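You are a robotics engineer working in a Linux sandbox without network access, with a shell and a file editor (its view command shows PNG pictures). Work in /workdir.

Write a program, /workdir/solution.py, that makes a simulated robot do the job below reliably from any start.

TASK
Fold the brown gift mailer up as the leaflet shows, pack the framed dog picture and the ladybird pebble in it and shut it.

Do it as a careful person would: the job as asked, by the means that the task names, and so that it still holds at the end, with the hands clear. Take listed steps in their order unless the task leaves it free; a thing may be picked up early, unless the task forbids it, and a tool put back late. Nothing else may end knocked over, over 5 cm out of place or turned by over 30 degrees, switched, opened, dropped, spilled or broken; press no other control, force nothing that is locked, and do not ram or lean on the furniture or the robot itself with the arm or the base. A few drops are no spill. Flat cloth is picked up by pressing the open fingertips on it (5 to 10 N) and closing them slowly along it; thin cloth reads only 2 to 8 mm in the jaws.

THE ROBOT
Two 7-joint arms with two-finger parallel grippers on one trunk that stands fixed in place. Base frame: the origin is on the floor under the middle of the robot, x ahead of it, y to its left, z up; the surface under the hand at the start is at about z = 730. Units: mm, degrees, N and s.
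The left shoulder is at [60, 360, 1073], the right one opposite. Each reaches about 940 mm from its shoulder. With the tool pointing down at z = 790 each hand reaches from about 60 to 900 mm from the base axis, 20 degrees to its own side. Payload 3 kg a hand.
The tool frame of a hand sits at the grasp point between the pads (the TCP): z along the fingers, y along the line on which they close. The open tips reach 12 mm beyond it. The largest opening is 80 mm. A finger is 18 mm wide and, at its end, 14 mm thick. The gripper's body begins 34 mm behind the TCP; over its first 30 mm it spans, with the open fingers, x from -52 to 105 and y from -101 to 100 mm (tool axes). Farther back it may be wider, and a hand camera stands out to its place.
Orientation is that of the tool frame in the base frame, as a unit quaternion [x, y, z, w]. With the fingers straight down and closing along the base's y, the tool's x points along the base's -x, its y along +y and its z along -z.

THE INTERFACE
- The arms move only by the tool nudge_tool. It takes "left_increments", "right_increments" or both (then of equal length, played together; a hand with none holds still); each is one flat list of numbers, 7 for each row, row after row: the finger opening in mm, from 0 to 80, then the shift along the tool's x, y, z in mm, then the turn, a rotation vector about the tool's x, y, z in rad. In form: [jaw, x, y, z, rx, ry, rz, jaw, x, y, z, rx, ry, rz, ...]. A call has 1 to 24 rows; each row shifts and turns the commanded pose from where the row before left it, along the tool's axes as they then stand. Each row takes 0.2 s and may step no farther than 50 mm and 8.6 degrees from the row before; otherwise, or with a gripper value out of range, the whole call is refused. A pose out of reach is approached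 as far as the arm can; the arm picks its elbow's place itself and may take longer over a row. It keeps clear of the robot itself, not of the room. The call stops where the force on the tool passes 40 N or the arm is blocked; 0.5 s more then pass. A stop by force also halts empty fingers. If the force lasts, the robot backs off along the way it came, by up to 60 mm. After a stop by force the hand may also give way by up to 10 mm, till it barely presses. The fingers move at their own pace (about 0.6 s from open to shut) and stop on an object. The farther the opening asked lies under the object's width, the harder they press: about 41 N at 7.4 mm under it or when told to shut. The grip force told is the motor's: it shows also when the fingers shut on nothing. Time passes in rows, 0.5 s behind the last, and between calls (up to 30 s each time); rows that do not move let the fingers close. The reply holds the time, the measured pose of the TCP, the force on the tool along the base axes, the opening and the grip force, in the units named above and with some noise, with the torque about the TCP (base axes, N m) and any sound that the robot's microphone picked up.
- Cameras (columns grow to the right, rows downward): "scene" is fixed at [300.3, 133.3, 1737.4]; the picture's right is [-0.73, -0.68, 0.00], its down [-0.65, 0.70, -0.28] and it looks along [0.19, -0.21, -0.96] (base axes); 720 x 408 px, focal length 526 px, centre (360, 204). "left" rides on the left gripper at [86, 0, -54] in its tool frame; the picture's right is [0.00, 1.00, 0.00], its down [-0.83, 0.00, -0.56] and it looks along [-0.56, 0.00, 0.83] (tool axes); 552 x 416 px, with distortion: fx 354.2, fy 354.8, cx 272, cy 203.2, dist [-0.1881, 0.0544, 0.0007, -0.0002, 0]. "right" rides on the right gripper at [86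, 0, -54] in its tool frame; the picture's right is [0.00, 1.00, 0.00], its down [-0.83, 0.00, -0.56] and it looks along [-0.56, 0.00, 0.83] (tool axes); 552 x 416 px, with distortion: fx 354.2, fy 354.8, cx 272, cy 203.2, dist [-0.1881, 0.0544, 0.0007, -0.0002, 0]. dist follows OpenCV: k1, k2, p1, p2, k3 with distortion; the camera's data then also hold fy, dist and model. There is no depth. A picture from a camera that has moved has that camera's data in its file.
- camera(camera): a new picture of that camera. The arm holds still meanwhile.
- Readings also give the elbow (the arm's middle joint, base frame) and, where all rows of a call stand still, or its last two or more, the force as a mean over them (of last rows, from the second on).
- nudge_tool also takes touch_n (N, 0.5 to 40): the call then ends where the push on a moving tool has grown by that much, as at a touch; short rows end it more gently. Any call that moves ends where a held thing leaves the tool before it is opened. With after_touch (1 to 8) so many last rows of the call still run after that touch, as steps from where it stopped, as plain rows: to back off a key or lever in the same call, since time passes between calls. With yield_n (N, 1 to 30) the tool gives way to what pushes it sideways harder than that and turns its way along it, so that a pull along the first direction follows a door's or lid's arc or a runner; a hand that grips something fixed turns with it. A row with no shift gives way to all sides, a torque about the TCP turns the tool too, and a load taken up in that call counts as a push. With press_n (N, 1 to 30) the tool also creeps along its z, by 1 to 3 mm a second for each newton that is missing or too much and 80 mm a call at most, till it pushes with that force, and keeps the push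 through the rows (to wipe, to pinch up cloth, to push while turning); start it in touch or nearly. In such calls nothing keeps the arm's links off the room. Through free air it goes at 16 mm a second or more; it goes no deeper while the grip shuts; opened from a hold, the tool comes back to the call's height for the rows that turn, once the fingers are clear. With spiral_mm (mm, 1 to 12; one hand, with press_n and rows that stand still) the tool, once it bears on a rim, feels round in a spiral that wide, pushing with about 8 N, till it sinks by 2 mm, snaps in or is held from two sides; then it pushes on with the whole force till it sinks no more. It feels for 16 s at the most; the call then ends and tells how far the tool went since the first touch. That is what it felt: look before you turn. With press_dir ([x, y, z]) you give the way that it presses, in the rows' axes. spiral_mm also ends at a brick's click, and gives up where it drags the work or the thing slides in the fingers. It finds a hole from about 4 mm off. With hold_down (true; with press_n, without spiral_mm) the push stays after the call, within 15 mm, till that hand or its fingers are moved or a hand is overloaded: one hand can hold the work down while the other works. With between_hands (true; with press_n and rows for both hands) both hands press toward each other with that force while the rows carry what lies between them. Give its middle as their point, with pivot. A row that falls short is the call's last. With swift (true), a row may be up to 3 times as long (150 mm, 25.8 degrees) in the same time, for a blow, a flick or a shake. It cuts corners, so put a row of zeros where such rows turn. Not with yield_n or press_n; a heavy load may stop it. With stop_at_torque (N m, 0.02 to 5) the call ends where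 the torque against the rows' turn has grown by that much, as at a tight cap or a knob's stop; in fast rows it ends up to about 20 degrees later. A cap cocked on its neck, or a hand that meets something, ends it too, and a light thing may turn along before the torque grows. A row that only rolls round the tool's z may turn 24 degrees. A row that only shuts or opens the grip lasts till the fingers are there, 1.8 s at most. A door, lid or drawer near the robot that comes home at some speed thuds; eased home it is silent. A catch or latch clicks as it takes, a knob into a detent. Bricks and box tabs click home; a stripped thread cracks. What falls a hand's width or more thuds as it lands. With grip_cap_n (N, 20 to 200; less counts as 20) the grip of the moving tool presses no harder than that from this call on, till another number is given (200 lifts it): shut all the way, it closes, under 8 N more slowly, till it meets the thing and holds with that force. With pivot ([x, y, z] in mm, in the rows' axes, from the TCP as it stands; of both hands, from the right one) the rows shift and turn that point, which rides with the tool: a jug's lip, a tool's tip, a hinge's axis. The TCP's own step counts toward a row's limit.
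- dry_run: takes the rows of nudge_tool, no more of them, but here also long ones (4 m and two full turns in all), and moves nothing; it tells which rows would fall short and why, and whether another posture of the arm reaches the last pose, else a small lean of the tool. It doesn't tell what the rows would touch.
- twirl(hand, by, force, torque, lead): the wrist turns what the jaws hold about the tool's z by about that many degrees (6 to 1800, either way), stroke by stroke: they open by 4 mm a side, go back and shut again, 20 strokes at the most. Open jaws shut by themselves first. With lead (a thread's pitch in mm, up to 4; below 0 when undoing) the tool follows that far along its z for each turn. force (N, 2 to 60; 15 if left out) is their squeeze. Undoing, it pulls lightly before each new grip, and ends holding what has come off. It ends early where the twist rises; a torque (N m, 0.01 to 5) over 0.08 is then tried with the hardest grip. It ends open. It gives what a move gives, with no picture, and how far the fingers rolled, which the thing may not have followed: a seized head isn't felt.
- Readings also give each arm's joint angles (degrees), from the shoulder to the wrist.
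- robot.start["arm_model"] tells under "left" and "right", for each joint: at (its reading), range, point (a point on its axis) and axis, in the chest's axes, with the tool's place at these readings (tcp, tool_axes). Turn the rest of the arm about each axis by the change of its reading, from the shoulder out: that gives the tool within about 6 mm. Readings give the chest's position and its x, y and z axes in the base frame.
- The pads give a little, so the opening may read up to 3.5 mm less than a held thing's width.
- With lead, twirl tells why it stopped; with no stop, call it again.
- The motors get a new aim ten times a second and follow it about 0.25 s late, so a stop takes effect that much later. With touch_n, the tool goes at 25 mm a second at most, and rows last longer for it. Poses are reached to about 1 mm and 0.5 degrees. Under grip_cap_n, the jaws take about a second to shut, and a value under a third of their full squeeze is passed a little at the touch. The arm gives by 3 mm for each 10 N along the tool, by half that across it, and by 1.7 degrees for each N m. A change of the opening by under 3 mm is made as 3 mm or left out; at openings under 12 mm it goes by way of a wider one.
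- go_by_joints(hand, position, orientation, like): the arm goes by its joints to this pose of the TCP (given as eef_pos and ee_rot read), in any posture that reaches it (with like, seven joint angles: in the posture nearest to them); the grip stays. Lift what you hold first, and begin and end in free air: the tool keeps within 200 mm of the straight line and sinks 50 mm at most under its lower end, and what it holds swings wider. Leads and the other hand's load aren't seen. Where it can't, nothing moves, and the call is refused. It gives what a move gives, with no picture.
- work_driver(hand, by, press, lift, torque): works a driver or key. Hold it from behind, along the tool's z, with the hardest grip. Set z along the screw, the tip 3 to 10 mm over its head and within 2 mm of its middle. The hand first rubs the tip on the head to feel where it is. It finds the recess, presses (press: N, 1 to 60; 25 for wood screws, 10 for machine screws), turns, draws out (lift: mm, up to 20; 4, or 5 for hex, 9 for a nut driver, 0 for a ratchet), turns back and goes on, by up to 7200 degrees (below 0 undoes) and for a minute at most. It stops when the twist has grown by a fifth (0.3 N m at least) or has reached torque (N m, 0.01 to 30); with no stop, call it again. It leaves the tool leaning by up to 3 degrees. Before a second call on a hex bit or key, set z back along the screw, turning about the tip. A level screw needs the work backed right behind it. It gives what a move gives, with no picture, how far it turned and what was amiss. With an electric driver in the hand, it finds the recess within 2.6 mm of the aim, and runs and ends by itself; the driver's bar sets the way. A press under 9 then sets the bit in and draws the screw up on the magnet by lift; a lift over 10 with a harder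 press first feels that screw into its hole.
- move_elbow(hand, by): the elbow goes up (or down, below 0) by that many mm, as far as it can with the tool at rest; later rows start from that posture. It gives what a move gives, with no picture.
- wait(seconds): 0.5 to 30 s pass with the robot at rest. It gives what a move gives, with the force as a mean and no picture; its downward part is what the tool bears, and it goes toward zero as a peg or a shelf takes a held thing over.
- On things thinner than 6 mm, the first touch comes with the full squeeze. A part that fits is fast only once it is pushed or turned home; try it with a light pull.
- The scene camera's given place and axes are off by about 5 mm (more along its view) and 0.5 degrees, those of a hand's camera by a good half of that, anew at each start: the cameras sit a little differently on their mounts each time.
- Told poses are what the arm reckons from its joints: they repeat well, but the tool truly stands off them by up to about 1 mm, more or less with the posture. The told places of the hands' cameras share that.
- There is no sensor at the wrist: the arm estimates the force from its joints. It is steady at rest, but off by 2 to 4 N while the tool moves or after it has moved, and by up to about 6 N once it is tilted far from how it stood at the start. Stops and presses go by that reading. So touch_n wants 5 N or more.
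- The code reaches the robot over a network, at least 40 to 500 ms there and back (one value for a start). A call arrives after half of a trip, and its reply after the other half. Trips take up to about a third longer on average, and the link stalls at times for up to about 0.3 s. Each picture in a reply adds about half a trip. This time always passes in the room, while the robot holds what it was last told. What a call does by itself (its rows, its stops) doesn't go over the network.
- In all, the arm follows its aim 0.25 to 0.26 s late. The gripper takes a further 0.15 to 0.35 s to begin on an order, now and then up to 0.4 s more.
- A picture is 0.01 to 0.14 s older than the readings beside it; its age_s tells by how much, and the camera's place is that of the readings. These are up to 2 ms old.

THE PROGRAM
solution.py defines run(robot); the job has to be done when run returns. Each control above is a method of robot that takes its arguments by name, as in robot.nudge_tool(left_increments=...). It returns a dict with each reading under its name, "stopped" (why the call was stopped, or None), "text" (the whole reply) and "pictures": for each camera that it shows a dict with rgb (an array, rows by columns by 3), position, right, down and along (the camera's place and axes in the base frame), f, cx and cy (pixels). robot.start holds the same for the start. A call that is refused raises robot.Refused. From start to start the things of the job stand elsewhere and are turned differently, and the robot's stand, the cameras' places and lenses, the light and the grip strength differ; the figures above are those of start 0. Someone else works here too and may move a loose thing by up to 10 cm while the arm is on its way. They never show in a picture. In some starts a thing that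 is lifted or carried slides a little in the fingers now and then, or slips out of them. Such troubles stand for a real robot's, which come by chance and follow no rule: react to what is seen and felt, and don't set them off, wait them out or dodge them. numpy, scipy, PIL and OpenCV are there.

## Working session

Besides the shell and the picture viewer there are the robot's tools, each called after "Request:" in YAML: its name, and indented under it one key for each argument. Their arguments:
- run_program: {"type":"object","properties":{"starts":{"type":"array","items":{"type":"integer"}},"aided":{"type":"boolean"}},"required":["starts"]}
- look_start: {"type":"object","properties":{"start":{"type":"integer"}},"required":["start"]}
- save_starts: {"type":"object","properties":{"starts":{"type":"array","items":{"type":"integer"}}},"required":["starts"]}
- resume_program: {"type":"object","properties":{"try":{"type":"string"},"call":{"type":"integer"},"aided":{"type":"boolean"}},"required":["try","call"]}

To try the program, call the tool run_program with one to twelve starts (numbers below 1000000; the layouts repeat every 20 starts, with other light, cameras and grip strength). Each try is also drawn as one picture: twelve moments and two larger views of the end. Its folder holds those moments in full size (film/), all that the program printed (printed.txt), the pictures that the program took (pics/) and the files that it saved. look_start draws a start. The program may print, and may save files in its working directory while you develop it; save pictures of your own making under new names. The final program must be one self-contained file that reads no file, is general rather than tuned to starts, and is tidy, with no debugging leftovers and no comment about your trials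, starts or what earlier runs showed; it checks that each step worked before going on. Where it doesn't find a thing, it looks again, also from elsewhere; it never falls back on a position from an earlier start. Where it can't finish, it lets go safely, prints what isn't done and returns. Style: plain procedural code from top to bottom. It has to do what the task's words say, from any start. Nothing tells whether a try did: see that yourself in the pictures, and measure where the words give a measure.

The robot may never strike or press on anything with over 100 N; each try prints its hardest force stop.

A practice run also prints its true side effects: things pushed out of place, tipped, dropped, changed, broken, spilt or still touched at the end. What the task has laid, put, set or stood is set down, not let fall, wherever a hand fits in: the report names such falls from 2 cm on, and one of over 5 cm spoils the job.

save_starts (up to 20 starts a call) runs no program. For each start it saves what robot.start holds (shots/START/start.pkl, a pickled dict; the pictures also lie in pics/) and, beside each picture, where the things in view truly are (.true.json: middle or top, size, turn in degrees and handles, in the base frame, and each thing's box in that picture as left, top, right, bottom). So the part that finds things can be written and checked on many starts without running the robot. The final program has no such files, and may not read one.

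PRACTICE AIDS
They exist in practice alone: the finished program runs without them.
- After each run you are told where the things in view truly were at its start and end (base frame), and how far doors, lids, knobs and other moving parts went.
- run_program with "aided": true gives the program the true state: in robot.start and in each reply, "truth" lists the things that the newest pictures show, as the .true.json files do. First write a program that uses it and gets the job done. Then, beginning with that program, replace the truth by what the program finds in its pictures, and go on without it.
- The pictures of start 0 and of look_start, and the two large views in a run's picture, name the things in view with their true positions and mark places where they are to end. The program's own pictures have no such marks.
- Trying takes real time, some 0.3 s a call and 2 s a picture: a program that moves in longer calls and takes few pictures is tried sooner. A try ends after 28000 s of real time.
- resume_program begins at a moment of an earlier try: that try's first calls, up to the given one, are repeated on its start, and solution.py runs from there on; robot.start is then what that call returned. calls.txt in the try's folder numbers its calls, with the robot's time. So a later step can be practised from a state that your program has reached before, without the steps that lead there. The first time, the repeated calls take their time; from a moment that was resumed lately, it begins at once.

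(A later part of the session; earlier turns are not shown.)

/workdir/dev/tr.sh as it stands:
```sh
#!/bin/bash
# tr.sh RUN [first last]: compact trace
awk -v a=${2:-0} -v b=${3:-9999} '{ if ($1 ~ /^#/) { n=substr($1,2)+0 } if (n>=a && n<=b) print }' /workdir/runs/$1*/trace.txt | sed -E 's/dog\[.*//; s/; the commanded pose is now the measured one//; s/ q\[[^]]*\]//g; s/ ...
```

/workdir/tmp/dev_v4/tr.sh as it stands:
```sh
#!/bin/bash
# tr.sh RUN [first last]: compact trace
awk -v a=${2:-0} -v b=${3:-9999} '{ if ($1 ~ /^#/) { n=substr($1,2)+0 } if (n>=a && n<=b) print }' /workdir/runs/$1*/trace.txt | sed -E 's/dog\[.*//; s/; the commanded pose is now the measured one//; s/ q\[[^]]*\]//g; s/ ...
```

```bash
cd /workdir/dev; export DROP='s/ [LR](back|front)ear=(89|90)//g; s/ [LR](inner|outer|top)=(88|89|90|91)//g'; W=220 ./tr.sh 063_start106 97 118 | grep -v "retire\|cam "; echo ...; W=250 ./tr.sh 063_start106 200 205; echo ...;  W=250 ./tr.sh 063_start106 258 285 | grep -v "retire"
```

```text
   fit 0.81 [465.5   2.4 -89.2] front=75 back=76 
#99 t189 go_by crease_back:908>hold_side:854>ready:217  |r tip[179.6 -0.5 109.4] F[ 0 1 -1] o80.1 g0  || T[466.   2. 731.] y-90.0 t0 back=76 front=76 
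#100 t191 crease_back:908>hold_side:855  |r tip[180.7 0.8 5.5] F[-1 1 1] o60.1 g0  || T[466.   2. 731.] y-90.0 t0 back=76 front=76 
#101 t192 crease_back:908>hold_side:856>bear_down:210>push:204  |r tip[180.9 0.5 3.4] F[0 1 1] o60.1 g0 STOP row 2 (right hand): the force on the tool passed its limit at 40 N (the readings are from after the stop); the 
TROUBLE 5 crease the back wall call 101 row 2 (right hand): the force on the tool passed its limit at 40 N (the readings are from after the stop); the commande ['crease_back:908', 'hold_side:856', 'bear_down:210', 'push:
#103 t194 let_go:1315  |r tip[181.1 0.8 63.6] F[-1 0 -2] o70.0 g0  || T[466.   2. 732.] y-90.0 t0 back=76 front=76 
#104 t196 let_go:1315  |r tip[181.2 0.3 133.2] F[-1 0 -1] o70.0 g0  || T[466.   2. 732.] y-90.0 t0 back=76 front=76 
   fit 0.81 [465.4   2.2 -89.3] front=75 back=76 
#109 t200 go_by crease_back:908>hold_side:854>ready:217  |r tip[179.6 -0. 109.6] F[0 0 0] o80.1 g0  || T[466.   2. 732.] y-90.0 t0 back=76 front=76 
#110 t202 crease_back:908>hold_side:855  |r tip[180.4 0.5 5. ] F[-1 1 -1] o60.1 g0  || T[466.   2. 732.] y-90.0 t0 back=76 front=76 
#111 t205 crease_back:908>hold_side:856>bear_down:210>push:204  |r tip[180. 0.7 3.2] F[ 2 -6 23] o59.8 g0  || T[466.   2. 732.] y-90.0 t0 back=76 front=76 
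   fit 0.69 [465.2   2.5 -89.4] front=76 back=76 
#114 t209 go_by crease_back:912>ready:217  |l tip[-181.7 157.7 228.6] F[1 0 0] o79.9 g0  || T[466.   2. 732.] y-90.0 t0 back=76 front=76 
#115 t211 crease_back:913  |l tip[-42.7 158.5 167.7] F[2 1 0] o0.0 g27  || T[466.   2. 732.] y-90.0 t0 back=76 front=76 
#116 t216 crease_back:915  |l tip[-42.7 -36.6 87.3] F[ 0 -1 1] o0.0 g26  || T[466.   2. 731.] y-90.0 t0 back=135 front=76 lid=6 
#117 t218 crease_back:915  |l tip[-42.5 5.5 44.1] F[ 2 -2 9] o0.0 g26  || T[466.   2. 731.] y-90.0 t0 back=141 front=76 Lbackear=-7 lid=9 Rbackear=-7 
#118 t220 crease_back:916>push:204  |l tip[-42.5 0. 35.3] F[ 2 2 15] o0.0 g27  || T[466.   2. 731.] y-90.0 t0 back=149 front=69 Lbackear=-27 lid=11 Rbackear=-27 
...
#200 t381 fold_side:1077>hold_front:946>locate:580>retire:545  |l tip[-225. 8.1 320.7] F[1 0 0] o80.1 g0  || T[465.   2. 732.] y-88.0 t0 back=76 front=88 Lbackear=-23 Lfrontear=94 Rbackear=93 Rfrontear=94 
#201 cam left fold_side:1077>hold_front:946>locate:584 T[465.   2. 732.] y-88.0 t0 back=76 front=88 Lbackear=-23 Lfrontear=94 Rbackear=93 Rfrontear=94 
   fit 0.74 [464.7   2.2 -87.3] front=89 back=75 Rfrontear=92 Rbackear=92 Lfrontear=92 Lbackear=92 
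#202 t383 go_by fold_side:1079>raise_side:1029>ready:217  |l tip[-186.7 -14.2 144. ] F[1 1 0] o80.1 g0  || T[465.   2. 732.] y-88.0 t0 back=76 front=88 Lfrontear=94 Rbackear=93 Rfrontear=94 
#203 t385 fold_side:1079>raise_side:1031  |r tip[ 52.7 -52.7 100. ] F[0 0 0] o2.9 g20 |l tip[-187.5 -14.4 43.3] F[2 1 1] o80.1 g0  || T[459.   3. 761.] y-88.0 t28 back=76 front=60 Lbackear=-20 Lfrontear=94 Rbackear=93 Rfrontear=94 
#204 t386 fold_side:1079>raise_side:1033  |l tip[-161.9 -13.8 33.3] F[1 1 0] o80.1 g0  || T[459.   3. 761.] y-88.0 t28 back=76 front=60 Lbackear=-19 Lfrontear=94 Rbackear=93 Rfrontear=94 
#205 t389 fold_side:1079>raise_side:1034  |r tip[ 51.6 -52.7 45.5] F[-1 1 1] o2.9 g20 STOP row 10 (right hand): the force on the tool passed its limit at 40 N (the readings are from after the stop); the commanded pose is || T[466.   3. 732.] y-88.0 t
TROUBLE 8 lock the left side call 205 row 10 (right hand): the force on the tool passed its limit at 40 N (the readings are from after the stop); the command ['fold_side:1079', 'raise_side:1034']
...
#258 t500 fold_side:1077>hold_front:942  |l tip[-53.8 -52.1 40.4] F[2 1 0] o2.9 g34  || T[468.  -3. 733.] y-88.0 t1 back=71 front=90 Lbackear=-31 Rbackear=93 Rfrontear=94 
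#259 t501 fold_side:1077>hold_front:943  |l tip[-53.3 -51.7 38.3] F[3 1 8] o2.9 g21  || T[468.  -3. 733.] y-88.0 t1 back=71 front=90 Lbackear=-30 Rbackear=93 Rfrontear=94 
#261 cam right fold_side:1077>hold_front:946>locate:584 T[468.  -3. 733.] y-88.0 t1 back=71 front=90 Lbackear=-30 Rbackear=93 Rfrontear=94 
   fit 0.52 [469.3  -3.  -88.2] Rfrontear=92 Rbackear=92 
   fit 0.52 [469.2  -3.  -88.2] Rfrontear=92 Rbackear=92 
#262 t505 go_by fold_side:1079>raise_side:1029>ready:217  |r tip[186.9 -13.7 143.4] F[-2 -1 1] o80.1 g0  || T[468.  -3. 733.] y-88.0 t1 back=71 front=90 Lbackear=-30 Rfrontear=94 
#263 t507 fold_side:1079>raise_side:1031  |r tip[186.9 -14.2 43.8] F[ 0 -2 0] o80.1 g0 |l tip[-54.4 -53.7 79.7] F[ 1 0 -1] o2.9 g21  || T[468.  -3. 774.] y-88.0 t1 back=71 front=90 Lbackear=-30 Rbackear=93 Rfrontear=94 
#264 t508 fold_side:1079>raise_side:1033  |r tip[162.1 -13.8 33.9] F[0 1 0] o80.1 g0  || T[468.  -3. 774.] y-88.0 t1 back=71 front=90 Lbackear=-30 Rbackear=93 Rfrontear=94 
#265 t510 fold_side:1079>raise_side:1034  |l tip[-53.8 -53.7 38. ] F[2 0 6] o2.9 g21  || T[468.  -4. 733.] y-88.0 t1 back=71 front=90 Lbackear=-30 Rbackear=93 Rfrontear=94 Rinner=4 Router=8 Rtop=4 
#266 t514 fold_side:1079>raise_side:1037  |r tip[ 79.2 -14.2 115.5] F[0 0 0] o20.5 g0  || T[468.  -3. 733.] y-88.0 t1 back=71 front=90 Rbackear=93 Rfrontear=94 Rinner=5 Router=82 Rtop=6 
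#267 t517 wait fold_side:1079>raise_side:1038>pause:226   || T[468.  -3. 733.] y-88.0 t1 back=71 front=90 Rbackear=93 Rfrontear=94 Rinner=5 Router=83 Rtop=6 
#268 t520 fold_side:1079>raise_side:1039  |r tip[181.9 -14.3 73.2] F[0 0 1] o65.8 g0  || T[468.  -4. 733.] y-88.0 t1 back=71 front=90 Lbackear=-30 Rbackear=93 Rfrontear=94 Router=44 
#269 t521 fold_side:1079>raise_side:1040  |r tip[202.5 -14.4 182.5] F[ 0 0 -1] o79.9 g0  || T[468.  -3. 733.] y-88.0 t1 back=71 front=90 Lbackear=-30 Rbackear=93 Rfrontear=94 
#272 cam right fold_side:1082>check_fold:601>locate:584 T[468.  -4. 733.] y-88.0 t1 back=71 front=90 Lbackear=-30 Rbackear=93 Rfrontear=94 Router=44 
   fit 0.51 [468.3  -5.  -88.4] Rfrontear=92 Rbackear=92 Router=46 
   fit 0.50 [468.7  -4.5 -88.6] lid=-3 Rfrontear=92 Rbackear=92 Router=46 
#273 t528 go_by fold_side:1083>close_side:1054>ready:217  |r tip[274.5 -14.3 143. ] F[-1 0 0] o79.9 g0  || T[467.  -4. 733.] y-88.0 t1 back=71 front=90 Lbackear=-30 Rbackear=93 Rfrontear=94 Router=44 
#274 t529 fold_side:1083>close_side:1055  |r tip[274.3 -13.2 42.6] F[-1 1 0] o79.9 g0  || T[468.  -4. 733.] y-88.0 t1 back=71 front=90 Lbackear=-30 Rbackear=93 Rfrontear=94 
#275 t534 fold_side:1083>close_side:1061  |r tip[ 85.2 -14.6 75.8] F[-1 1 3] o79.6 g0  || T[467.  -4. 733.] y-88.0 t1 back=71 front=90 Lbackear=-30 Rbackear=97 Rfrontear=94 Rinner=16 Rtop=61 
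#276 t539 fold_side:1083>close_side:1061  |r tip[67.6 -1.4 23.1] F[0 1 3] o32.1 g2  || T[468.  -4. 732.] y-88.0 t1 back=71 front=90 Rbackear=92 Rfrontear=94 Rinner=100 Rtop=51 
#277 t546 fold_side:1083>close_side:1062  |r tip[76.5 -1.9 25.4] F[-6 0 -5] o17.2 g19  || T[468.  -6. 734.] y-89.0 t2 back=72 front=90 Lbackear=-29 Rfrontear=91 Rinner=117 Rtop=50 
#278 t548 fold_side:1083>close_side:1062  |r tip[78.2 -1.5 27.4] F[-4 0 -4] o13.2 g15  || T[468.  -6. 735.] y-88.0 t2 back=72 front=90 Lbackear=-31 Rinner=123 Rtop=49 
#279 t553 fold_side:1083>close_side:1064  |r tip[75.9 -0.3 20.5] F[-3 -3 24] o17.8 g33  || T[468.  -5. 732.] y-89.0 t0 back=73 front=89 Lbackear=-31 Rinner=122 Rtop=44 
#280 t558 fold_side:1083>close_side:1064  |r tip[76.1 -0.4 20.2] F[-1 -4 28] o16.9 g31  || T[467.  -5. 732.] y-88.0 t0 back=74 front=89 Lbackear=-32 Rinner=122 Rtop=45 
#281 t563 fold_side:1083>close_side:1064  |r tip[76.3 -0.5 20.3] F[-1 -2 28] o16.3 g24  || T[467.  -5. 732.] y-88.0 t0 back=76 front=89 Lbackear=-34 Rinner=122 Rtop=46 
#282 t568 fold_side:1083>close_side:1064  |r tip[77.5 -0.7 19.8] F[ 0 -5 29] o13.6 g17  || T[467.  -5. 732.] y-88.0 t0 back=77 front=89 Lbackear=-38 Rinner=123 Rtop=49 
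#283 t573 fold_side:1083>close_side:1064  |r tip[77.6 -0.5 19.3] F[ 1 -2 29] o11.7 g9  || T[467.  -4. 732.] y-88.0 t0 back=78 front=89 Lbackear=-41 Rinner=122 Rtop=54 
#284 t577 fold_side:1083>close_side:1067  |r tip[188.9 -10.8 147.7] F[-2 1 -1] o79.6 g0  || T[467.  -4. 732.] y-88.0 t1 back=77 front=89 Lbackear=-42 Rinner=74 Rtop=32 
TROUBLE 9 lock the right side call 284 the tab of the right side did not click into its slot ['fold_side:1083', 'close_side:1069']
#285 cam scene  T[467.  -4. 732.] y-88.0 t1 back=77 front=89 Lbackear=-42 Rinner=74 Rtop=32 
```

```bash
cd /workdir/dev; ls -la; wc -l *.py; cat mk.sh; cat a_lib.py
```

```text
total 164
drwxr-xr-x 3 agent agent  4096 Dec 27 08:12 .
drwxr-xr-x 8 agent agent  4096 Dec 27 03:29 ..
-rw-r--r-- 1 agent agent  7822 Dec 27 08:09 a_lib.py
-rw-r--r-- 1 agent agent 14448 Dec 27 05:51 b_see.py
-rw-r--r-- 1 agent agent  7555 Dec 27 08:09 c_look.py
-rw-r--r-- 1 agent agent  9339 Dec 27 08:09 d_fold.py
-rw-r--r-- 1 agent agent  7787 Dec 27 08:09 e_side.py
-rw-r--r-- 1 agent agent  8953 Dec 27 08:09 f_pack.py
-rw-r--r-- 1 agent agent  8394 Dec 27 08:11 fake.py
-rw-r--r-- 1 agent agent   800 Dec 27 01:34 fam.py
-rw-r--r-- 1 agent agent  1390 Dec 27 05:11 ff.py
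-rwxr-xr-x 1 agent agent   342 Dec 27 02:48 fx.sh
-rw-r--r-- 1 agent agent  1975 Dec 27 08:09 g_run.py
-rw-r--r-- 1 agent agent  5655 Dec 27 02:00 kin.py
-rwxr-xr-x 1 agent agent   281 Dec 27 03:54 mk.sh
-rw-r--r-- 1 agent agent  2508 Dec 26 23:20 model.py
drwxr-xr-x 6 agent agent  4096 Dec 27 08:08 old
-rw-r--r-- 1 agent agent  2132 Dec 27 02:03 opt.py
-rw-r--r-- 1 agent agent  1202 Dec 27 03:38 r1.py
-rw-r--r-- 1 agent agent   622 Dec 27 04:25 st.py
-rw-r--r-- 1 agent agent   892 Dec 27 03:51 t1.py
-rwxr-xr-x 1 agent agent   368 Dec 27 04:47 tr.sh
-rw-r--r-- 1 agent agent   965 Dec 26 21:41 vis.py
-rw-r--r-- 1 agent agent  3050 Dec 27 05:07 vt.py
-rw-r--r-- 1 agent agent   337 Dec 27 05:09 x1.py
-rw-r--r-- 1 agent agent   250 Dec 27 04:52 xrun.py
-rw-r--r-- 1 agent agent  4215 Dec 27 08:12 z_dev.py
  235 a_lib.py
  293 b_see.py
  182 c_look.py
  210 d_fold.py
  167 e_side.py
  206 f_pack.py
  123 fake.py
   14 fam.py
   22 ff.py
   54 g_run.py
  112 kin.py
   46 model.py
   37 opt.py
   30 r1.py
    7 st.py
   16 t1.py
   19 vis.py
   46 vt.py
    8 x1.py
    4 xrun.py
   60 z_dev.py
 1891 total
#!/bin/bash
# mk.sh [extra files]: build the development solution;  mk.sh final: the final one
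cd /workdir/dev; F="a_lib.py b_see.py c_look.py d_fold.py e_side.py f_pack.py g_run.py"
if [ "$1" = final ]; then cat $F > ../solution.py; else cat $F z_dev.py "$@" > ../solution.py; fi
import re

import cv2
import numpy as np
from scipy.optimize import least_squares, minimize
from scipy.spatial.transform import Rotation

TABLE = 730.0
HAND = {1: 'right', -1: 'left'}
U, V, W = np.eye(3)
S = {}

# Joint angles from which each kind of step stays clear of the joints' ends and of the other arm.
POSTURE = {
    'side': (20, 0, 10, 155, 0, 25, 30),
    'wall': (0, 0, 38, 155, -12, 20, -40),
    'level': (25, 15, -32, 140, 82, 83, 25),
    'behind': (0, 20, 10, 130, 0, 80, -150),
    'look': (20, -14, -8, 135, -2, 50, -74),
    'top': (25, 10, 5, 150, 0, 20, -55),
    'tuck': (0, 45, 12, 100, 60, 80, -80),
}

# Width between the jaws, grip's offset from the middle, place across the box and the fingertips' height there.
THINGS = {
    'picture': dict(width=56, offset=12, u=19.5, w=18.5),
    'pebble': dict(width=40, offset=0, u=-27.5, w=21),
}


class Trouble(Exception):
    """A step did not go as it should."""


def require(condition, complaint):
    if not condition:
        raise Trouble(complaint)


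# ---------------------------------------------------------------- geometry

def unit(v):
    v = np.asarray(v, float)
    return v / np.linalg.norm(v)


def turn(axis, deg):
    return cv2.Rodrigues(unit(axis) * np.radians(deg))[0]


def wrap(deg, period=360):
    return (deg + period / 2) % period - period / 2


def mix(a, b, deg):
    """The direction that lies deg degrees from a toward b."""
    return np.cos(np.radians(deg)) * a + np.sin(np.radians(deg)) * b


def axes(z, x):
    """Tool axes with the fingers along z and the camera toward x."""
    z = unit(z)
    x = unit(x - z * np.dot(x, z))
    return np.column_stack([x, np.cross(z, x), z])


def down(toward=U, deg=0):
    """Finger direction of a hand whose wrist leans deg degrees toward a side."""
    return -mix(W, toward, deg)


def set_box(x, y, yaw):
    S['box'] = np.array([x, y, yaw], float)


def box_frame(box=None):
    x, y, yaw = S['box'] if box is None else box
    return np.array([x, y, TABLE]), turn(W, yaw)


def to_box(p):
    origin, frame = box_frame()
    return frame.T @ (p - origin)


def tip(point, z, x, jaw, pace=45, spot=(0, 0), box=None):
    """Waypoint (place, axes, opening, mm a row) that puts a spot of the fingertips' end plane at a point of the box frame."""
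    origin, frame = box_frame(box)
    R = frame @ axes(z, x)
    return origin + frame @ np.asarray(point, float) - R @ [spot[0], spot[1], 12], R, jaw, pace


def against(point, normal, z, x, jaw, pace, finger):
    """Waypoint at which the finger on the side `finger` touches a face with this outward normal."""
    R = axes(z, x)
    lean_x, lean_y = np.clip(-4 * (normal @ R[:, :2]), -1, 1)
    middle = np.sign(finger @ R[:, 1]) * (jaw / 2 + 7)
    return tip(point, z, x, jaw, pace, (8 * lean_x, middle + 7 * lean_y))


def above(waypoint, by, pace=45):
    """A waypoint shifted along the box's axes."""
    return waypoint[0] + box_frame()[1] @ np.asarray(by, float), waypoint[1], waypoint[2], pace


def sweep(hinge, flat, up, radius, angles, z, x, jaw, finger, pace=23):
    """Waypoints that push a flap round its hinge, from the direction flat toward up."""
    normals = [mix(flat, up, a - 90) for a in angles]
    return [against(hinge + radius * mix(flat, up, a) + 1.5 * n, n, z, x, jaw, pace, finger) for a, n in zip(angles, normals)]


# ---------------------------------------------------------------- moving

def take(reply):
    S['reply'] = reply
    return reply


def pose(s):
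    reply = S['reply']
    return np.array(reply[HAND[s] + '_eef_pos'], float), Rotation.from_quat(reply[HAND[s] + '_ee_rot']).as_matrix()


def tip_place(s):
    p, R = pose(s)
    return to_box(p + 12 * R[:, 2])


def lag(s):
    """How far a hand stands off its aim, along the box's axes."""
    return box_frame()[1].T @ (pose(s)[0] - S['aim'][s][0])


def opening(s):
    return S['reply'][HAND[s] + '_opening']


def rest(s):
    """Take the measured pose of a hand as its aim."""
    S['aim'][s] = pose(s) + (S['aim'][s][2],)


def shifted(s, by=(0, 0, 0), pace=45, jaw=None):
    """Waypoint at the hand's present aim, shifted along the box's axes."""
    p, R, now = S['aim'][s]
    return p + box_frame()[1] @ np.asarray(by, float), R, now if jaw is None else jaw, pace


def cut(s, way):
    """Cut a list of waypoints into one pose for each row."""
    p, R, _ = S['aim'][s]
    poses = []
    for p1, R1, jaw, pace in way:
        spin = Rotation.from_matrix(R.T @ R1).as_rotvec()
        n = max(np.linalg.norm(p1 - p) / pace, np.degrees(np.linalg.norm(spin)) / np.clip(pace, 3, 8.3))
        n = max(1, int(np.ceil(n - 1e-6)))
        poses += [(p + (p1 - p) * i / n, R @ Rotation.from_rotvec(spin * i / n).as_matrix(), jaw) for i in range(1, n + 1)]
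        p, R = p1, R1
    return poses


def rows(s, poses):
    p, R, _ = S['aim'][s]
    flat = []
    for p1, R1, jaw in poses:
        flat += [jaw, *(R.T @ (p1 - p)), *Rotation.from_matrix(R.T @ R1).as_rotvec()]
        p, R = p1, R1
    return [float(value) for value in flat]


def go(ways, carrying=False, **options):
    """Play the waypoints of one hand or both; a stop or a missed end is trouble."""
    plan = {s: cut(s, way) for s, way in ways.items()}
    n = max(len(poses) for poses in plan.values())
    plan = {s: (poses + poses[-1:] * n)[:n] for s, poses in plan.items()}
    for first in range(0, n, 24):
        part = {s: poses[first:first + 24] for s, poses in plan.items()}
        reply = take(S['robot'].nudge_tool(**{HAND[s] + '_increments': rows(s, part[s]) for s in part}, **options))
        S['heard'] += reply['text']
        S['aim'].update({s: part[s][-1] for s in part})
        stop = reply['stopped']
        if stop or ('press_n' not in options and any(np.linalg.norm(lag(s)) > 16 for s in part)):
            aims = dict(S['aim'])
            for s in HAND:
                rest(s)
            if carrying or 'left the tool' not in str(stop):
                raise Trouble(stop or 'a hand fell short')
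            row = re.search(r'row (\d+)', stop)
            done = min(first + (int(row.group(1)) if row else 24), n) - 1
            return go({s: [p + (45,) for p in (plan[s][done:] if s in plan else [aims[s]])] for s in HAND}, **options)


def feel(s, way):
    """Move a hand until it, or what it holds, touches something."""
    try:
        go({s: way}, carrying=True, touch_n=9)
    except Trouble as trouble:
        if 'as much as was asked' not in str(trouble):
            raise


def push(s, way, force, toward, **options):
    """Play waypoints while the hand keeps up a force along a direction of the box frame."""
    go({s: way}, press_n=force, press_dir=(S['aim'][s][1].T @ box_frame()[1] @ toward).tolist(), **options)
    rest(s)


def bear_down(s, force):
    """Let a hand that is about to touch press down, and keep that up till it is moved."""
    push(s, [shifted(s)] * 10, force, -W, hold_down=True)


def ready(s, waypoint, posture):
    """Go by the joints to a waypoint in free air, so that the arm starts a step from a known posture."""
    p, R = waypoint[:2]
    try:
        take(S['robot'].go_by_joints(hand=HAND[s], position=p.tolist(), orientation=Rotation.from_matrix(R).as_quat().tolist(),
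                                     like=list(POSTURE[posture])))
    except S['robot'].Refused:
        return go({s: [waypoint]})
    rest(s)
    require(not S['reply']['stopped'], S['reply']['stopped'])


def pause(seconds):
    take(S['robot'].wait(seconds=seconds))


def begin(robot):
    S.update(robot=robot, reply=robot.start, heard='', folds=dict.fromkeys(PANELS, 0.0), locked=set(), things={}, lifted={},
             mount={name: np.zeros(6) for name in HAND.values()})
    set_box(470, 0, -90)
    S['aim'] = {s: pose(s) + (float(np.clip(opening(s), 0, 80)),) for s in HAND}
```

```bash
cd /workdir/dev; cat b_see.py
```

```text
# ---------------------------------------------------------------- the mailer's shape
# Box frame: origin under the middle of the base, u to the right, v toward the lid, w up.

def both_sides(half):
    return half + [(-u, v) for u, v in half[::-1]]


def blank():
    """Each panel's parent, a point of its crease, the crease's axis and its outline in the flat blank."""
    panels = {
        'base': (None, (0, 0), U, both_sides([(83, -51.5), (83, 51.5)])),
        'front': ('base', (0, -51.5), -U, both_sides([(81, -110.5), (81, -51.5)])),
        'back': ('base', (0, 51.5), U, both_sides([(81, 51.5), (81, 110.5)])),
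        'lid': ('back', (0, 110.5), U, both_sides([(72, 110.5), (72, 210)])),
        'tuck': ('lid', (0, 210), U, both_sides([(67, 210), (67, 243), (62, 256), (49, 261)])),
    }
    for s, side in HAND.items():
        for name, parent, crease, outline in (
                ('front ear', 'front', 80, [(80, -54), (128, -54), (128, -92), (103, -107), (80, -108)]),
                ('back ear', 'back', 80, [(80, 54), (128, 54), (128, 92), (103, 107), (80, 108)]),
                ('outer', 'base', 83, [(83, -52.5), (142, -52.5), (142, 52.5), (83, 52.5)]),
                ('top', side + ' outer', 142, [(142, -50), (148.6, -50), (148.6, 50), (142, 50)]),
                ('inner', side + ' top', 148.6, [(148.6, -49), (206.5, -46), (206.5, 46), (148.6, 49)]),
                ('wing', 'lid', 72, [(72, 112), (100, 125), (115, 140), (122, 155), (122, 186), (72, 203)])):
            panels[side + ' ' + name] = (parent, (s * crease, 0), -s * V, [(s * u, v) for u, v in outline])
    return panels


PANELS = blank()


def panel_frames(box, folds):
    """For each panel the shift and turn that take it from the flat blank to its place in the room."""
    frames = {None: box_frame(box)}
    for name, (parent, crease, axis, _) in PANELS.items():
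        origin, frame = frames[parent]
        R, crease = turn(axis, folds[name]), np.array([*crease, 1.5])
        frames[name] = origin + frame @ (crease - R @ crease), frame @ R
    return frames


def faces(name):
    return [np.array([(u, v, w) for u, v in PANELS[name][3]]) for w in (0.0, 3.0)]


def slabs(box, folds):
    """The corners of each panel in the room."""
    frames = panel_frames(box, folds)
    return [frames[name][0] + np.vstack(faces(name)) @ frames[name][1].T for name in PANELS]


# ---------------------------------------------------------------- pictures

def view_of(name, picture):
    """A picture without distortion, as tints relative to the table's."""
    K = np.array([[picture['f'], 0, picture['cx']], [0, picture['fy'], picture['cy']], [0, 0, 1]])
    lens = np.array([[picture['f'], 0, 330], [0, picture['f'], 240], [0, 0, 1]])
    grid = cv2.initUndistortRectifyMap(K, np.array(picture['dist'], float), None, lens, (660, 480), cv2.CV_32FC1)
    rgb = cv2.GaussianBlur(np.asarray(picture['rgb'], np.float32), (0, 0), 0.7)
    r, g, b = cv2.split(np.log(cv2.remap(rgb, *grid, cv2.INTER_LINEAR, borderValue=(np.nan,) * 3) + 4))
    light = (r + g + b) / 3
    table = light > np.nanpercentile(light, 60)
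    table &= r - b < np.percentile((r - b)[table], 60)
    red, yellow, light = (channel - np.median(channel[table]) for channel in (r - g, g - b, light))
    card = np.clip((red + yellow - 0.24) / 0.1, -1, 1)
    card[(red > 0.6) | (yellow > 0.7) | (red < 0.02) | (light < -2)] = -1
    return dict(name=name, lens=lens, red=red, yellow=yellow, light=light, card=np.nan_to_num(card),
                position=np.array(picture['position'], float),
                axes=np.column_stack([picture[key] for key in ('right', 'down', 'along')]))


def photo(s):
    return view_of(HAND[s], S['robot'].camera(camera=HAND[s])['pictures'][HAND[s]])


def camera(view, mount=None):
    """Place and axes of a view's camera, corrected for how it sits on its mount."""
    mount = S['mount'][view['name']] if mount is None else mount
    return view['position'] + view['axes'] @ mount[:3], view['axes'] @ cv2.Rodrigues(np.radians(mount[3:]))[0]


def project(view, points, mount=None):
    position, frame = camera(view, mount)
    rays = (points - position) @ frame @ view['lens'].T
    return rays[..., :2] / np.maximum(rays[..., 2:], 20)


def at_height(position, rays, w):
    """Where rays from a position meet the level plane that lies w over the table."""
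    return position + rays * (TABLE + w - position[2]) / np.minimum(rays[..., 2:], -1e-3)


def unproject(view, pixels, w):
    position, frame = camera(view)
    return at_height(position, np.c_[pixels, np.ones(len(pixels))] @ np.linalg.inv(view['lens']).T @ frame.T, w)


def sample(image, pixels, outside=np.nan):
    pixels = pixels.astype(np.float32)
    return cv2.remap(image, pixels[..., 0], pixels[..., 1], cv2.INTER_LINEAR, borderValue=outside)


def hull(points):
    return cv2.convexHull(np.asarray(points, np.float32))[:, 0]


def fill(outlines, shape):
    mask = np.zeros(shape, np.uint8)
    for outline in outlines:
        cv2.fillConvexPoly(mask, np.round(hull(outline) * 16).astype(np.int32), 1, shift=4)
    return mask


def table_grid(cell):
    y, x = np.mgrid[-600:600:cell, 100:950:cell].astype(float)
    return np.dstack([x, y, np.full_like(x, TABLE)])


# ---------------------------------------------------------------- finding the mailer

def search_mailer(views):
    """Set the mailer's rough place from its best match anywhere on the table."""
    cell, half = 4, 90
    grid = table_grid(cell)
    maps = [sample(view['card'], project(view, grid), 0) for view in views]
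    best = -np.inf
    x, y, _ = S['box']
    for yaw in range(-180, 180, 4):
        corners = slabs((x, y, yaw), S['folds'])
        match = 0
        for view, seen in zip(views, maps):
            eye = camera(view)[0]
            shadows = [(at_height(eye, points - eye, 0)[:, :2] - (x, y)) / cell + half for points in corners]
            match = match + cv2.filter2D(seen, -1, fill(shadows, (2 * half + 1,) * 2), borderType=cv2.BORDER_CONSTANT)
        if match.max() > best:
            best = match.max()
            set_box(*grid.reshape(-1, 3)[match.argmax(), :2], yaw)


def scan_fold(views, name, angles):
    """The angle of a crease that best explains the card that is seen; where the views don't tell, its present one."""
    def match(angle):
        corners = slabs(S['box'], {**S['folds'], name: angle})
        seen = sum((fill([project(view, points) for points in corners], view['card'].shape) * view['card']).sum() for view in views)
        return seen - 1.5 * abs(angle - S['folds'][name])

    return float(max([S['folds'][name], *angles], key=match))


def silhouette(view):
    """Points along the mailer's outline in a view: their panels, places in the blank, pixels and outward normals."""
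    frames = panel_frames(S['box'], S['folds'])
    outlines = [hull(project(view, points)) for points in slabs(S['box'], S['folds'])]
    found = []
    for index, name in enumerate(PANELS):
        origin, frame = frames[name]
        for face in faces(name):
            for a, b in zip(face, np.roll(face, -1, axis=0)):
                steps = int(np.linalg.norm(b - a) / 6)
                places = np.linspace(a, b, steps + 1)[1:-1] if steps else np.empty((0, 3))
                first, last = project(view, origin + np.array([a, b]) @ frame.T)
                normal = unit([last[1] - first[1], first[0] - last[0]])
                normal *= np.sign(normal @ (first - outlines[index].mean(axis=0)))
                found += [(index, *place, *pixel, *normal) for place, pixel in zip(places, project(view, origin + places @ frame.T))]
    found = np.array(found)
    for outline in outlines:
        sides = np.roll(outline, -1, axis=0) - outline
        for step in (0.1, 5):
            offset = (found[:, 4:6] + step * found[:, 6:])[:, None] - outline
            found = found[(sides[:, 0] * offset[..., 1] < sides[:, 1] * offset[..., 0]).any(axis=1)]
    return found[:, 0].astype(int), found[:, 1:4], found[:, 4:6], found[:, 6:]


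def find_edges(view, reach):
    """The card's edges near the outline, as (view, panels, places, pixels, normals), and the share of it that they lie on."""
    panels, places, pixels, normals = silhouette(view)
    offsets = np.arange(-reach - 3, reach + 3.1, 0.5)
    lines = pixels[:, None] + offsets[:, None] * normals[:, None]
    along = normals[:, None, ::-1] * (1, -1)
    warmth = np.mean([sample(view['red'] + view['yellow'], lines + k * along) for k in (-1.5, 0, 1.5)], axis=0)
    windows = np.lib.stride_tricks.sliding_window_view(warmth, 13, axis=1)
    inside, outside = windows[..., :4].mean(axis=2), windows[..., -4:].mean(axis=2)
    drop = np.nan_to_num(windows[..., 3:6].mean(axis=2) - windows[..., 7:10].mean(axis=2))
    drop *= (inside > 0.24) & (inside < 0.95) & (inside - outside > 0.17) & (outside > -0.25)
    weights = drop ** 2 * (np.abs(np.arange(drop.shape[1]) - drop.argmax(axis=1)[:, None]) <= 3)
    shift = weights @ offsets[6:-6] / (weights.sum(axis=1) + 1e-9)
    good = drop.max(axis=1) > 0.1
    share = np.sum(good & (np.abs(shift) < 1.5)) / max(np.isfinite(warmth).all(axis=1).sum(), 40)
    return (view, panels[good], places[good], (pixels + shift[:, None] * normals)[good], normals[good]), share


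def fit_mailer(views, calibrate=False):
    """Refine the mailer's place and creases, and on request the cameras' mounts; returns the share of its outline that is seen."""
    folds = S['folds']
    free = [name for name, (parent, *_) in PANELS.items()
            if parent and max(folds[name], folds[parent]) > 8 and name not in S['locked'] and 'ear' not in name]
    start = np.r_[S['box'], 0, [folds[name] for name in free], np.zeros(12 * calibrate)]
    spread = np.r_[50, 50, 20, 0.5, [3] * len(free), [2.5, 2.5, 3, 0.25, 0.25, 0.25] * 2 * calibrate]

    def adopt(values):
        set_box(*values[:3])
        folds.update(zip(free, values[4:]))
        if calibrate:
            S['mount'] = dict(zip(HAND.values(), values[-12:].reshape(2, 6)))

    def misfit(values, edges):
        adopt(values)
        frames = panel_frames(S['box'], folds)
        origins, turns = (np.array([frames[name][k] for name in PANELS]) for k in (0, 1))
        gaps = [((project(view, origins[panels] + np.einsum('nij,nj->ni', turns[panels], places)) - pixels) * normals).sum(axis=1)
                for view, panels, places, pixels, normals in edges]
        gaps = np.concatenate(gaps) - values[3]
        return np.r_[np.sign(gaps) * np.sqrt(np.log1p((gaps / softness) ** 2)), (values - start) / spread]

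    values = start
    for reach, softness in ((12, 3), (8, 2), (4, 1), (3, 0.7)):
        adopt(values)
        values = least_squares(misfit, values, x_scale=spread, max_nfev=15, args=([find_edges(view, reach)[0] for view in views],)).x
    adopt(values)
    return np.mean([find_edges(view, 3)[1] for view in views])


def table_edge(views):
    """The x of the table's near edge: where the dark of the floor gives way to its light top."""
    grid = table_grid(4)[100:200, :110]
    light = np.concatenate([sample(view['light'], project(view, grid)) for view in views])
    rise = np.nan_to_num(light[:, 3:] - light[:, :-3]).clip(-1, 1).mean(axis=0)
    return grid[0, rise.argmax(), 0] + 6


# ---------------------------------------------------------------- finding the things

def patches(view, name):
    """The outlines of the patches that have the colour of the picture's frame or of the pebble's back."""
    mask = view['red'] < -0.25 if name == 'picture' else view['red'] > 0.7
    mask = cv2.morphologyEx(mask.astype(np.uint8), cv2.MORPH_CLOSE, np.ones((5, 5)))
    outlines = cv2.findContours(mask, cv2.RETR_EXTERNAL, cv2.CHAIN_APPROX_SIMPLE)[0]
    return [hull(outline[:, 0]) for outline in outlines if cv2.contourArea(outline) > 100]


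CORNERS = np.array([(x, y, w) for x in (-39, 39) for y in (-28, 28) for w in (0, 16)], float)
BALL = np.array([mix(U, mix(V, W, around), along) for along in np.linspace(61, 180, 15) for around in range(0, 360, 10)])


def coloured_part(view, name, place, floor):
    """The outline in a view of a thing's coloured part; the pebble's black head lies toward its x."""
    origin, frame = box_frame(place)
    points = CORNERS
    if name == 'pebble':
        radii = np.array([25, 19, 10])
        eye = frame.T @ (camera(view)[0] - origin) - (floor + 10) * W
        points = BALL[BALL @ unit(eye / radii) > 0.15] * radii + 10 * W
    return hull(project(view, origin + floor * W + points @ frame.T))


def fit_thing(view, name, patch, floor, starts, window=None):
    """The least mismatch between a patch and a thing that lies at this height over the table, and its place (x, y, yaw)."""
    def mismatch(place):
        shape, seen = coloured_part(view, name, place, floor), patch
        if window is not None:
            shape, seen = (cv2.intersectConvexConvex(outline, window)[1] for outline in (shape, seen))
        if shape is None or seen is None:
            return 1
        common = cv2.intersectConvexConvex(shape, seen)[0]
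        return 1 - common / (cv2.contourArea(shape) + cv2.contourArea(seen) - common)

    fits = [minimize(mismatch, start, method='Nelder-Mead', options=dict(initial_simplex=start + np.eye(4, 3) * (3, 3, 8), xatol=0.3, fatol=2e-3))
            for start in sorted(starts, key=mismatch)[:3]]
    best = min(fits, key=lambda fit: fit.fun)
    return best.fun, best.x


def find_thing(views, name, floor=0):
    """The place (x, y, yaw) of a thing that lies at this height over the table, or None."""
    def middle(view, outline):
        return np.array(cv2.minAreaRect(unproject(view, outline, floor + 9)[:, :2].astype(np.float32))[0])

    best, least = None, 0.25
    for view in views:
        for patch in patches(view, name):
            seen = middle(view, patch)
            if not (150 < seen[0] < 1000 and abs(seen[1]) < 650):
                continue
            yaws = range(0, 180 if name == 'picture' else 360, 15)
            shapes = [coloured_part(view, name, (*seen, yaw), floor) for yaw in yaws]
            if 0.5 < cv2.contourArea(patch) / cv2.contourArea(shapes[0]) < 2:
                starts = [np.r_[2 * seen - middle(view, shape), yaw] for shape, yaw in zip(shapes, yaws)]
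                mismatch, place = fit_thing(view, name, patch, floor, starts)
                if mismatch < least:
                    best, least = place, mismatch
    return best
```

```bash
cd /workdir/dev; cat c_look.py
```

```text
# ---------------------------------------------------------------- looking

def lookout(s, back=0, up=0):
    """Waypoint from which a hand's camera sees the mailer from that hand's side."""
    x, y, _ = S['box']
    return tip((s * 225, back, 320 + up), down(s * U, 8), s * U, 80, box=(np.clip(x, 440, 540), np.clip(y, -50, 50), -90))


def retire(*hands):
    """Take empty hands from free air to their lookouts."""
    for s in hands:
        p, R = pose(s)
        if np.linalg.norm(p - lookout(s)[0]) > 120 or np.trace(R.T @ lookout(s)[1]) < 2.9:
            ready(s, lookout(s), 'look')
    go({s: [lookout(s)] for s in hands}, grip_cap_n=200)


def estimate():
    return dict(box=S['box'].copy(), folds=dict(S['folds']))


def match_mailer(views, scans):
    """Fit the mailer to the views, first where it should be and then anywhere; tells whether it was found."""
    box, folds = S['box'].copy(), dict(S['folds'])
    best, found = 0.42, estimate()
    for searches in (0, 2):
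        S.update(box=box.copy(), folds=dict(folds))
        for _ in range(searches):
            search_mailer(views)
        share = fit_mailer(views)
        for name, angles in scans.items():
            angle, before = scan_fold(views, name, angles), estimate()
            if abs(angle - S['folds'][name]) > 7:
                S['folds'][name] = angle
                other = fit_mailer(views)
                if other > share + 0.005:
                    share = other
                else:
                    S.update(before)
        if share > best:
            best, found = share, estimate()
        if best > 0.6:
            break
    S.update(found)
    return best > 0.42


def locate(hands=(1, -1), scans=None):
    """Measure the mailer's place, and the creases in scans among their possible angles, with the cameras of these hands."""
    retire(*hands)
    for back, up in ((0, 0), (90, 40), (-40, 80)):
        if up:
            go({s: [lookout(s, back, up)] for s in hands})
        views = [photo(s) for s in hands]
        if match_mailer(views, scans or {}):
            return views
    raise Trouble('the mailer is not to be seen in the shape that it should have')


def confirm(s):
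    """Look with the free hand s whether the mailer still lies where the other is about to work on it."""
    before = estimate()
    retire(s)
    match_mailer([photo(s)], {})
    require(np.abs(S['box'] - before['box']).max() < 8, 'the mailer has been moved')
    S.update(before)


def check_fold(name, expected, least, hands=(1, -1), angles=range(0, 121, 6)):
    S['folds'][name] = expected
    locate(hands, {name: angles})
    require(S['folds'][name] > least, 'the %s panel stands at only %.0f degrees' % (name, S['folds'][name]))


def survey():
    """Find the flat mailer, the table's edge and the things; two turns of each hand also tell how its camera sits."""
    for x, w in ((410, 290), (500, 360), (390, 400)):
        go({s: [tip((s * 170, 0, w), -W, -V, 80, box=(x, 0, -90))] for s in HAND})
        views = [photo(s) for s in HAND]
        go({s: [lookout(s, 30, w - 290)] for s in HAND})
        views += [photo(s) for s in HAND]
        search_mailer(views)
        if fit_mailer(views, calibrate=True) > 0.6:
            S.update(edge=table_edge(views), things={name: find_thing(views, name) for name in THINGS})
            return
    raise Trouble('the flat mailer is not to be seen')


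def seek(name):
    """Look for a thing over both halves of the table."""
    for x, out, w in ((430, 280, 300), (520, 170, 300), (400, 380, 260), (560, 330, 240)):
        go({s: [shifted(s, (0, 0, max(0, w - tip_place(s)[2]))), tip((s * out, 0, w), -W, -V, 80, box=(x, 0, -90))] for s in HAND})
        S['things'][name] = find_thing([photo(s) for s in HAND], name)
        if S['things'][name] is not None:
            return retire(*HAND)
    raise Trouble('the %s is not to be seen' % name)


# ---------------------------------------------------------------- carrying the things

def on_thing(s, name, place, w, jaw, pace=45):
    """Waypoint with the jaws across a thing that lies at this place."""
    camera_side = U * np.sign(turn(W, place[2] + 90)[:, 0] @ mix(-V, s * U, 35))
    return tip(THINGS[name]['offset'] * camera_side + w * W, -W, camera_side, jaw, pace, box=place)


def carrier(name):
    if S['things'][name] is None:
        seek(name)
    return 1 if S['things'][name][1] < 0 else -1


def holds(s, name):
    return abs(opening(s) - THINGS[name]['width']) < 5


def pick(name):
    """Grip a thing across its width and lift it a little; returns the hand that holds it and the place where it lay."""
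    for _ in range(4):
        s, place = carrier(name), S['things'][name]
        go({s: [on_thing(s, name, place, 130, 80), on_thing(s, name, place, 85, 80, 25)]})
        seen = S['things'][name] = find_thing([photo(s)], name)
        if seen is not None and np.linalg.norm(seen[:2] - place[:2]) < 15:
            break
    else:
        raise Trouble('the %s is not where it was seen' % name)
    S['things'][name] = None
    go({s: [on_thing(s, name, seen, 40, 80, 20)]})
    rest(s)
    go({s: [on_thing(s, name, seen, 4.5, 80, 5)]}, touch_n=12)
    go({s: [shifted(s, jaw=0)]})
    S['lifted'][s] = pose(s)[0][2]
    go({s: [shifted(s), shifted(s, 14 * W, 7)]}, carrying=True)
    require(holds(s, name), 'the %s is not gripped squarely' % name)
    return s, seen


def put_down(s, name, place):
    """Set a held thing on the table, and see where it lies."""
    go({s: [on_thing(s, name, place, 18, 0, 15)]}, carrying=True)
    feel(s, [on_thing(s, name, place, 4.5, 0, 3)])
    S['lifted'].clear()
    go({s: [shifted(s, jaw=80)] * 4 + [on_thing(s, name, place, 85, 80, 25)]})
    S['things'][name] = find_thing([photo(s)], name)
    retire(s)


def slide_in_hand(s, name):
    """How far toward the lid a thing has slid in a hand whose camera faces the lid; the round pebble shows that by its width."""
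    require(holds(s, name), 'the %s does not sit well in the fingers' % name)
    if name == 'pebble':
        return 0
    view = photo(s)
    origin, frame = box_frame()
    due = tip_place(s) + THINGS[name]['offset'] * V - 4.5 * W
    start = np.r_[(origin + frame @ due)[:2], S['box'][2] + 90]
    window = np.float32([(40, 35), (620, 35), (620, 445), (40, 445)])
    patch = max(patches(view, name), key=cv2.contourArea, default=window)
    mismatch, place = fit_thing(view, name, patch, due[2], [start], window)
    require(mismatch < 0.3, 'the %s hangs askew in the fingers' % name)
    return (to_box(np.r_[place[:2], TABLE]) - due)[1]


def free_place(s, name):
    """A place far out on the hand's side of the table that is clear of the blank and of the other thing."""
    origin, frame = box_frame()
    taken = np.vstack([*slabs(S['box'], S['folds']), *[origin + frame @ (u, -175, 0) for u in (-50, 50)]])[:, :2]
    taken = np.vstack([taken, *[place[:2] for other, place in S['things'].items() if other != name and place is not None]])
    places = [np.array([S['edge'] + back, -s * out, 0]) for out in (395, 430) for back in (180, 230, 130)]
    return max(places, key=lambda place: min(np.linalg.norm(taken - place[:2], axis=1).min(), 95))


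def set_aside(name):
    """Move a thing out of the room that the folding needs."""
    carrier(name)
    if abs(S['things'][name][1]) > 375:
        return
    s, _ = pick(name)
    put_down(s, name, free_place(s, name))
    require(S['things'][name] is not None and abs(S['things'][name][1]) > 375, 'the %s is not where it was put' % name)
```

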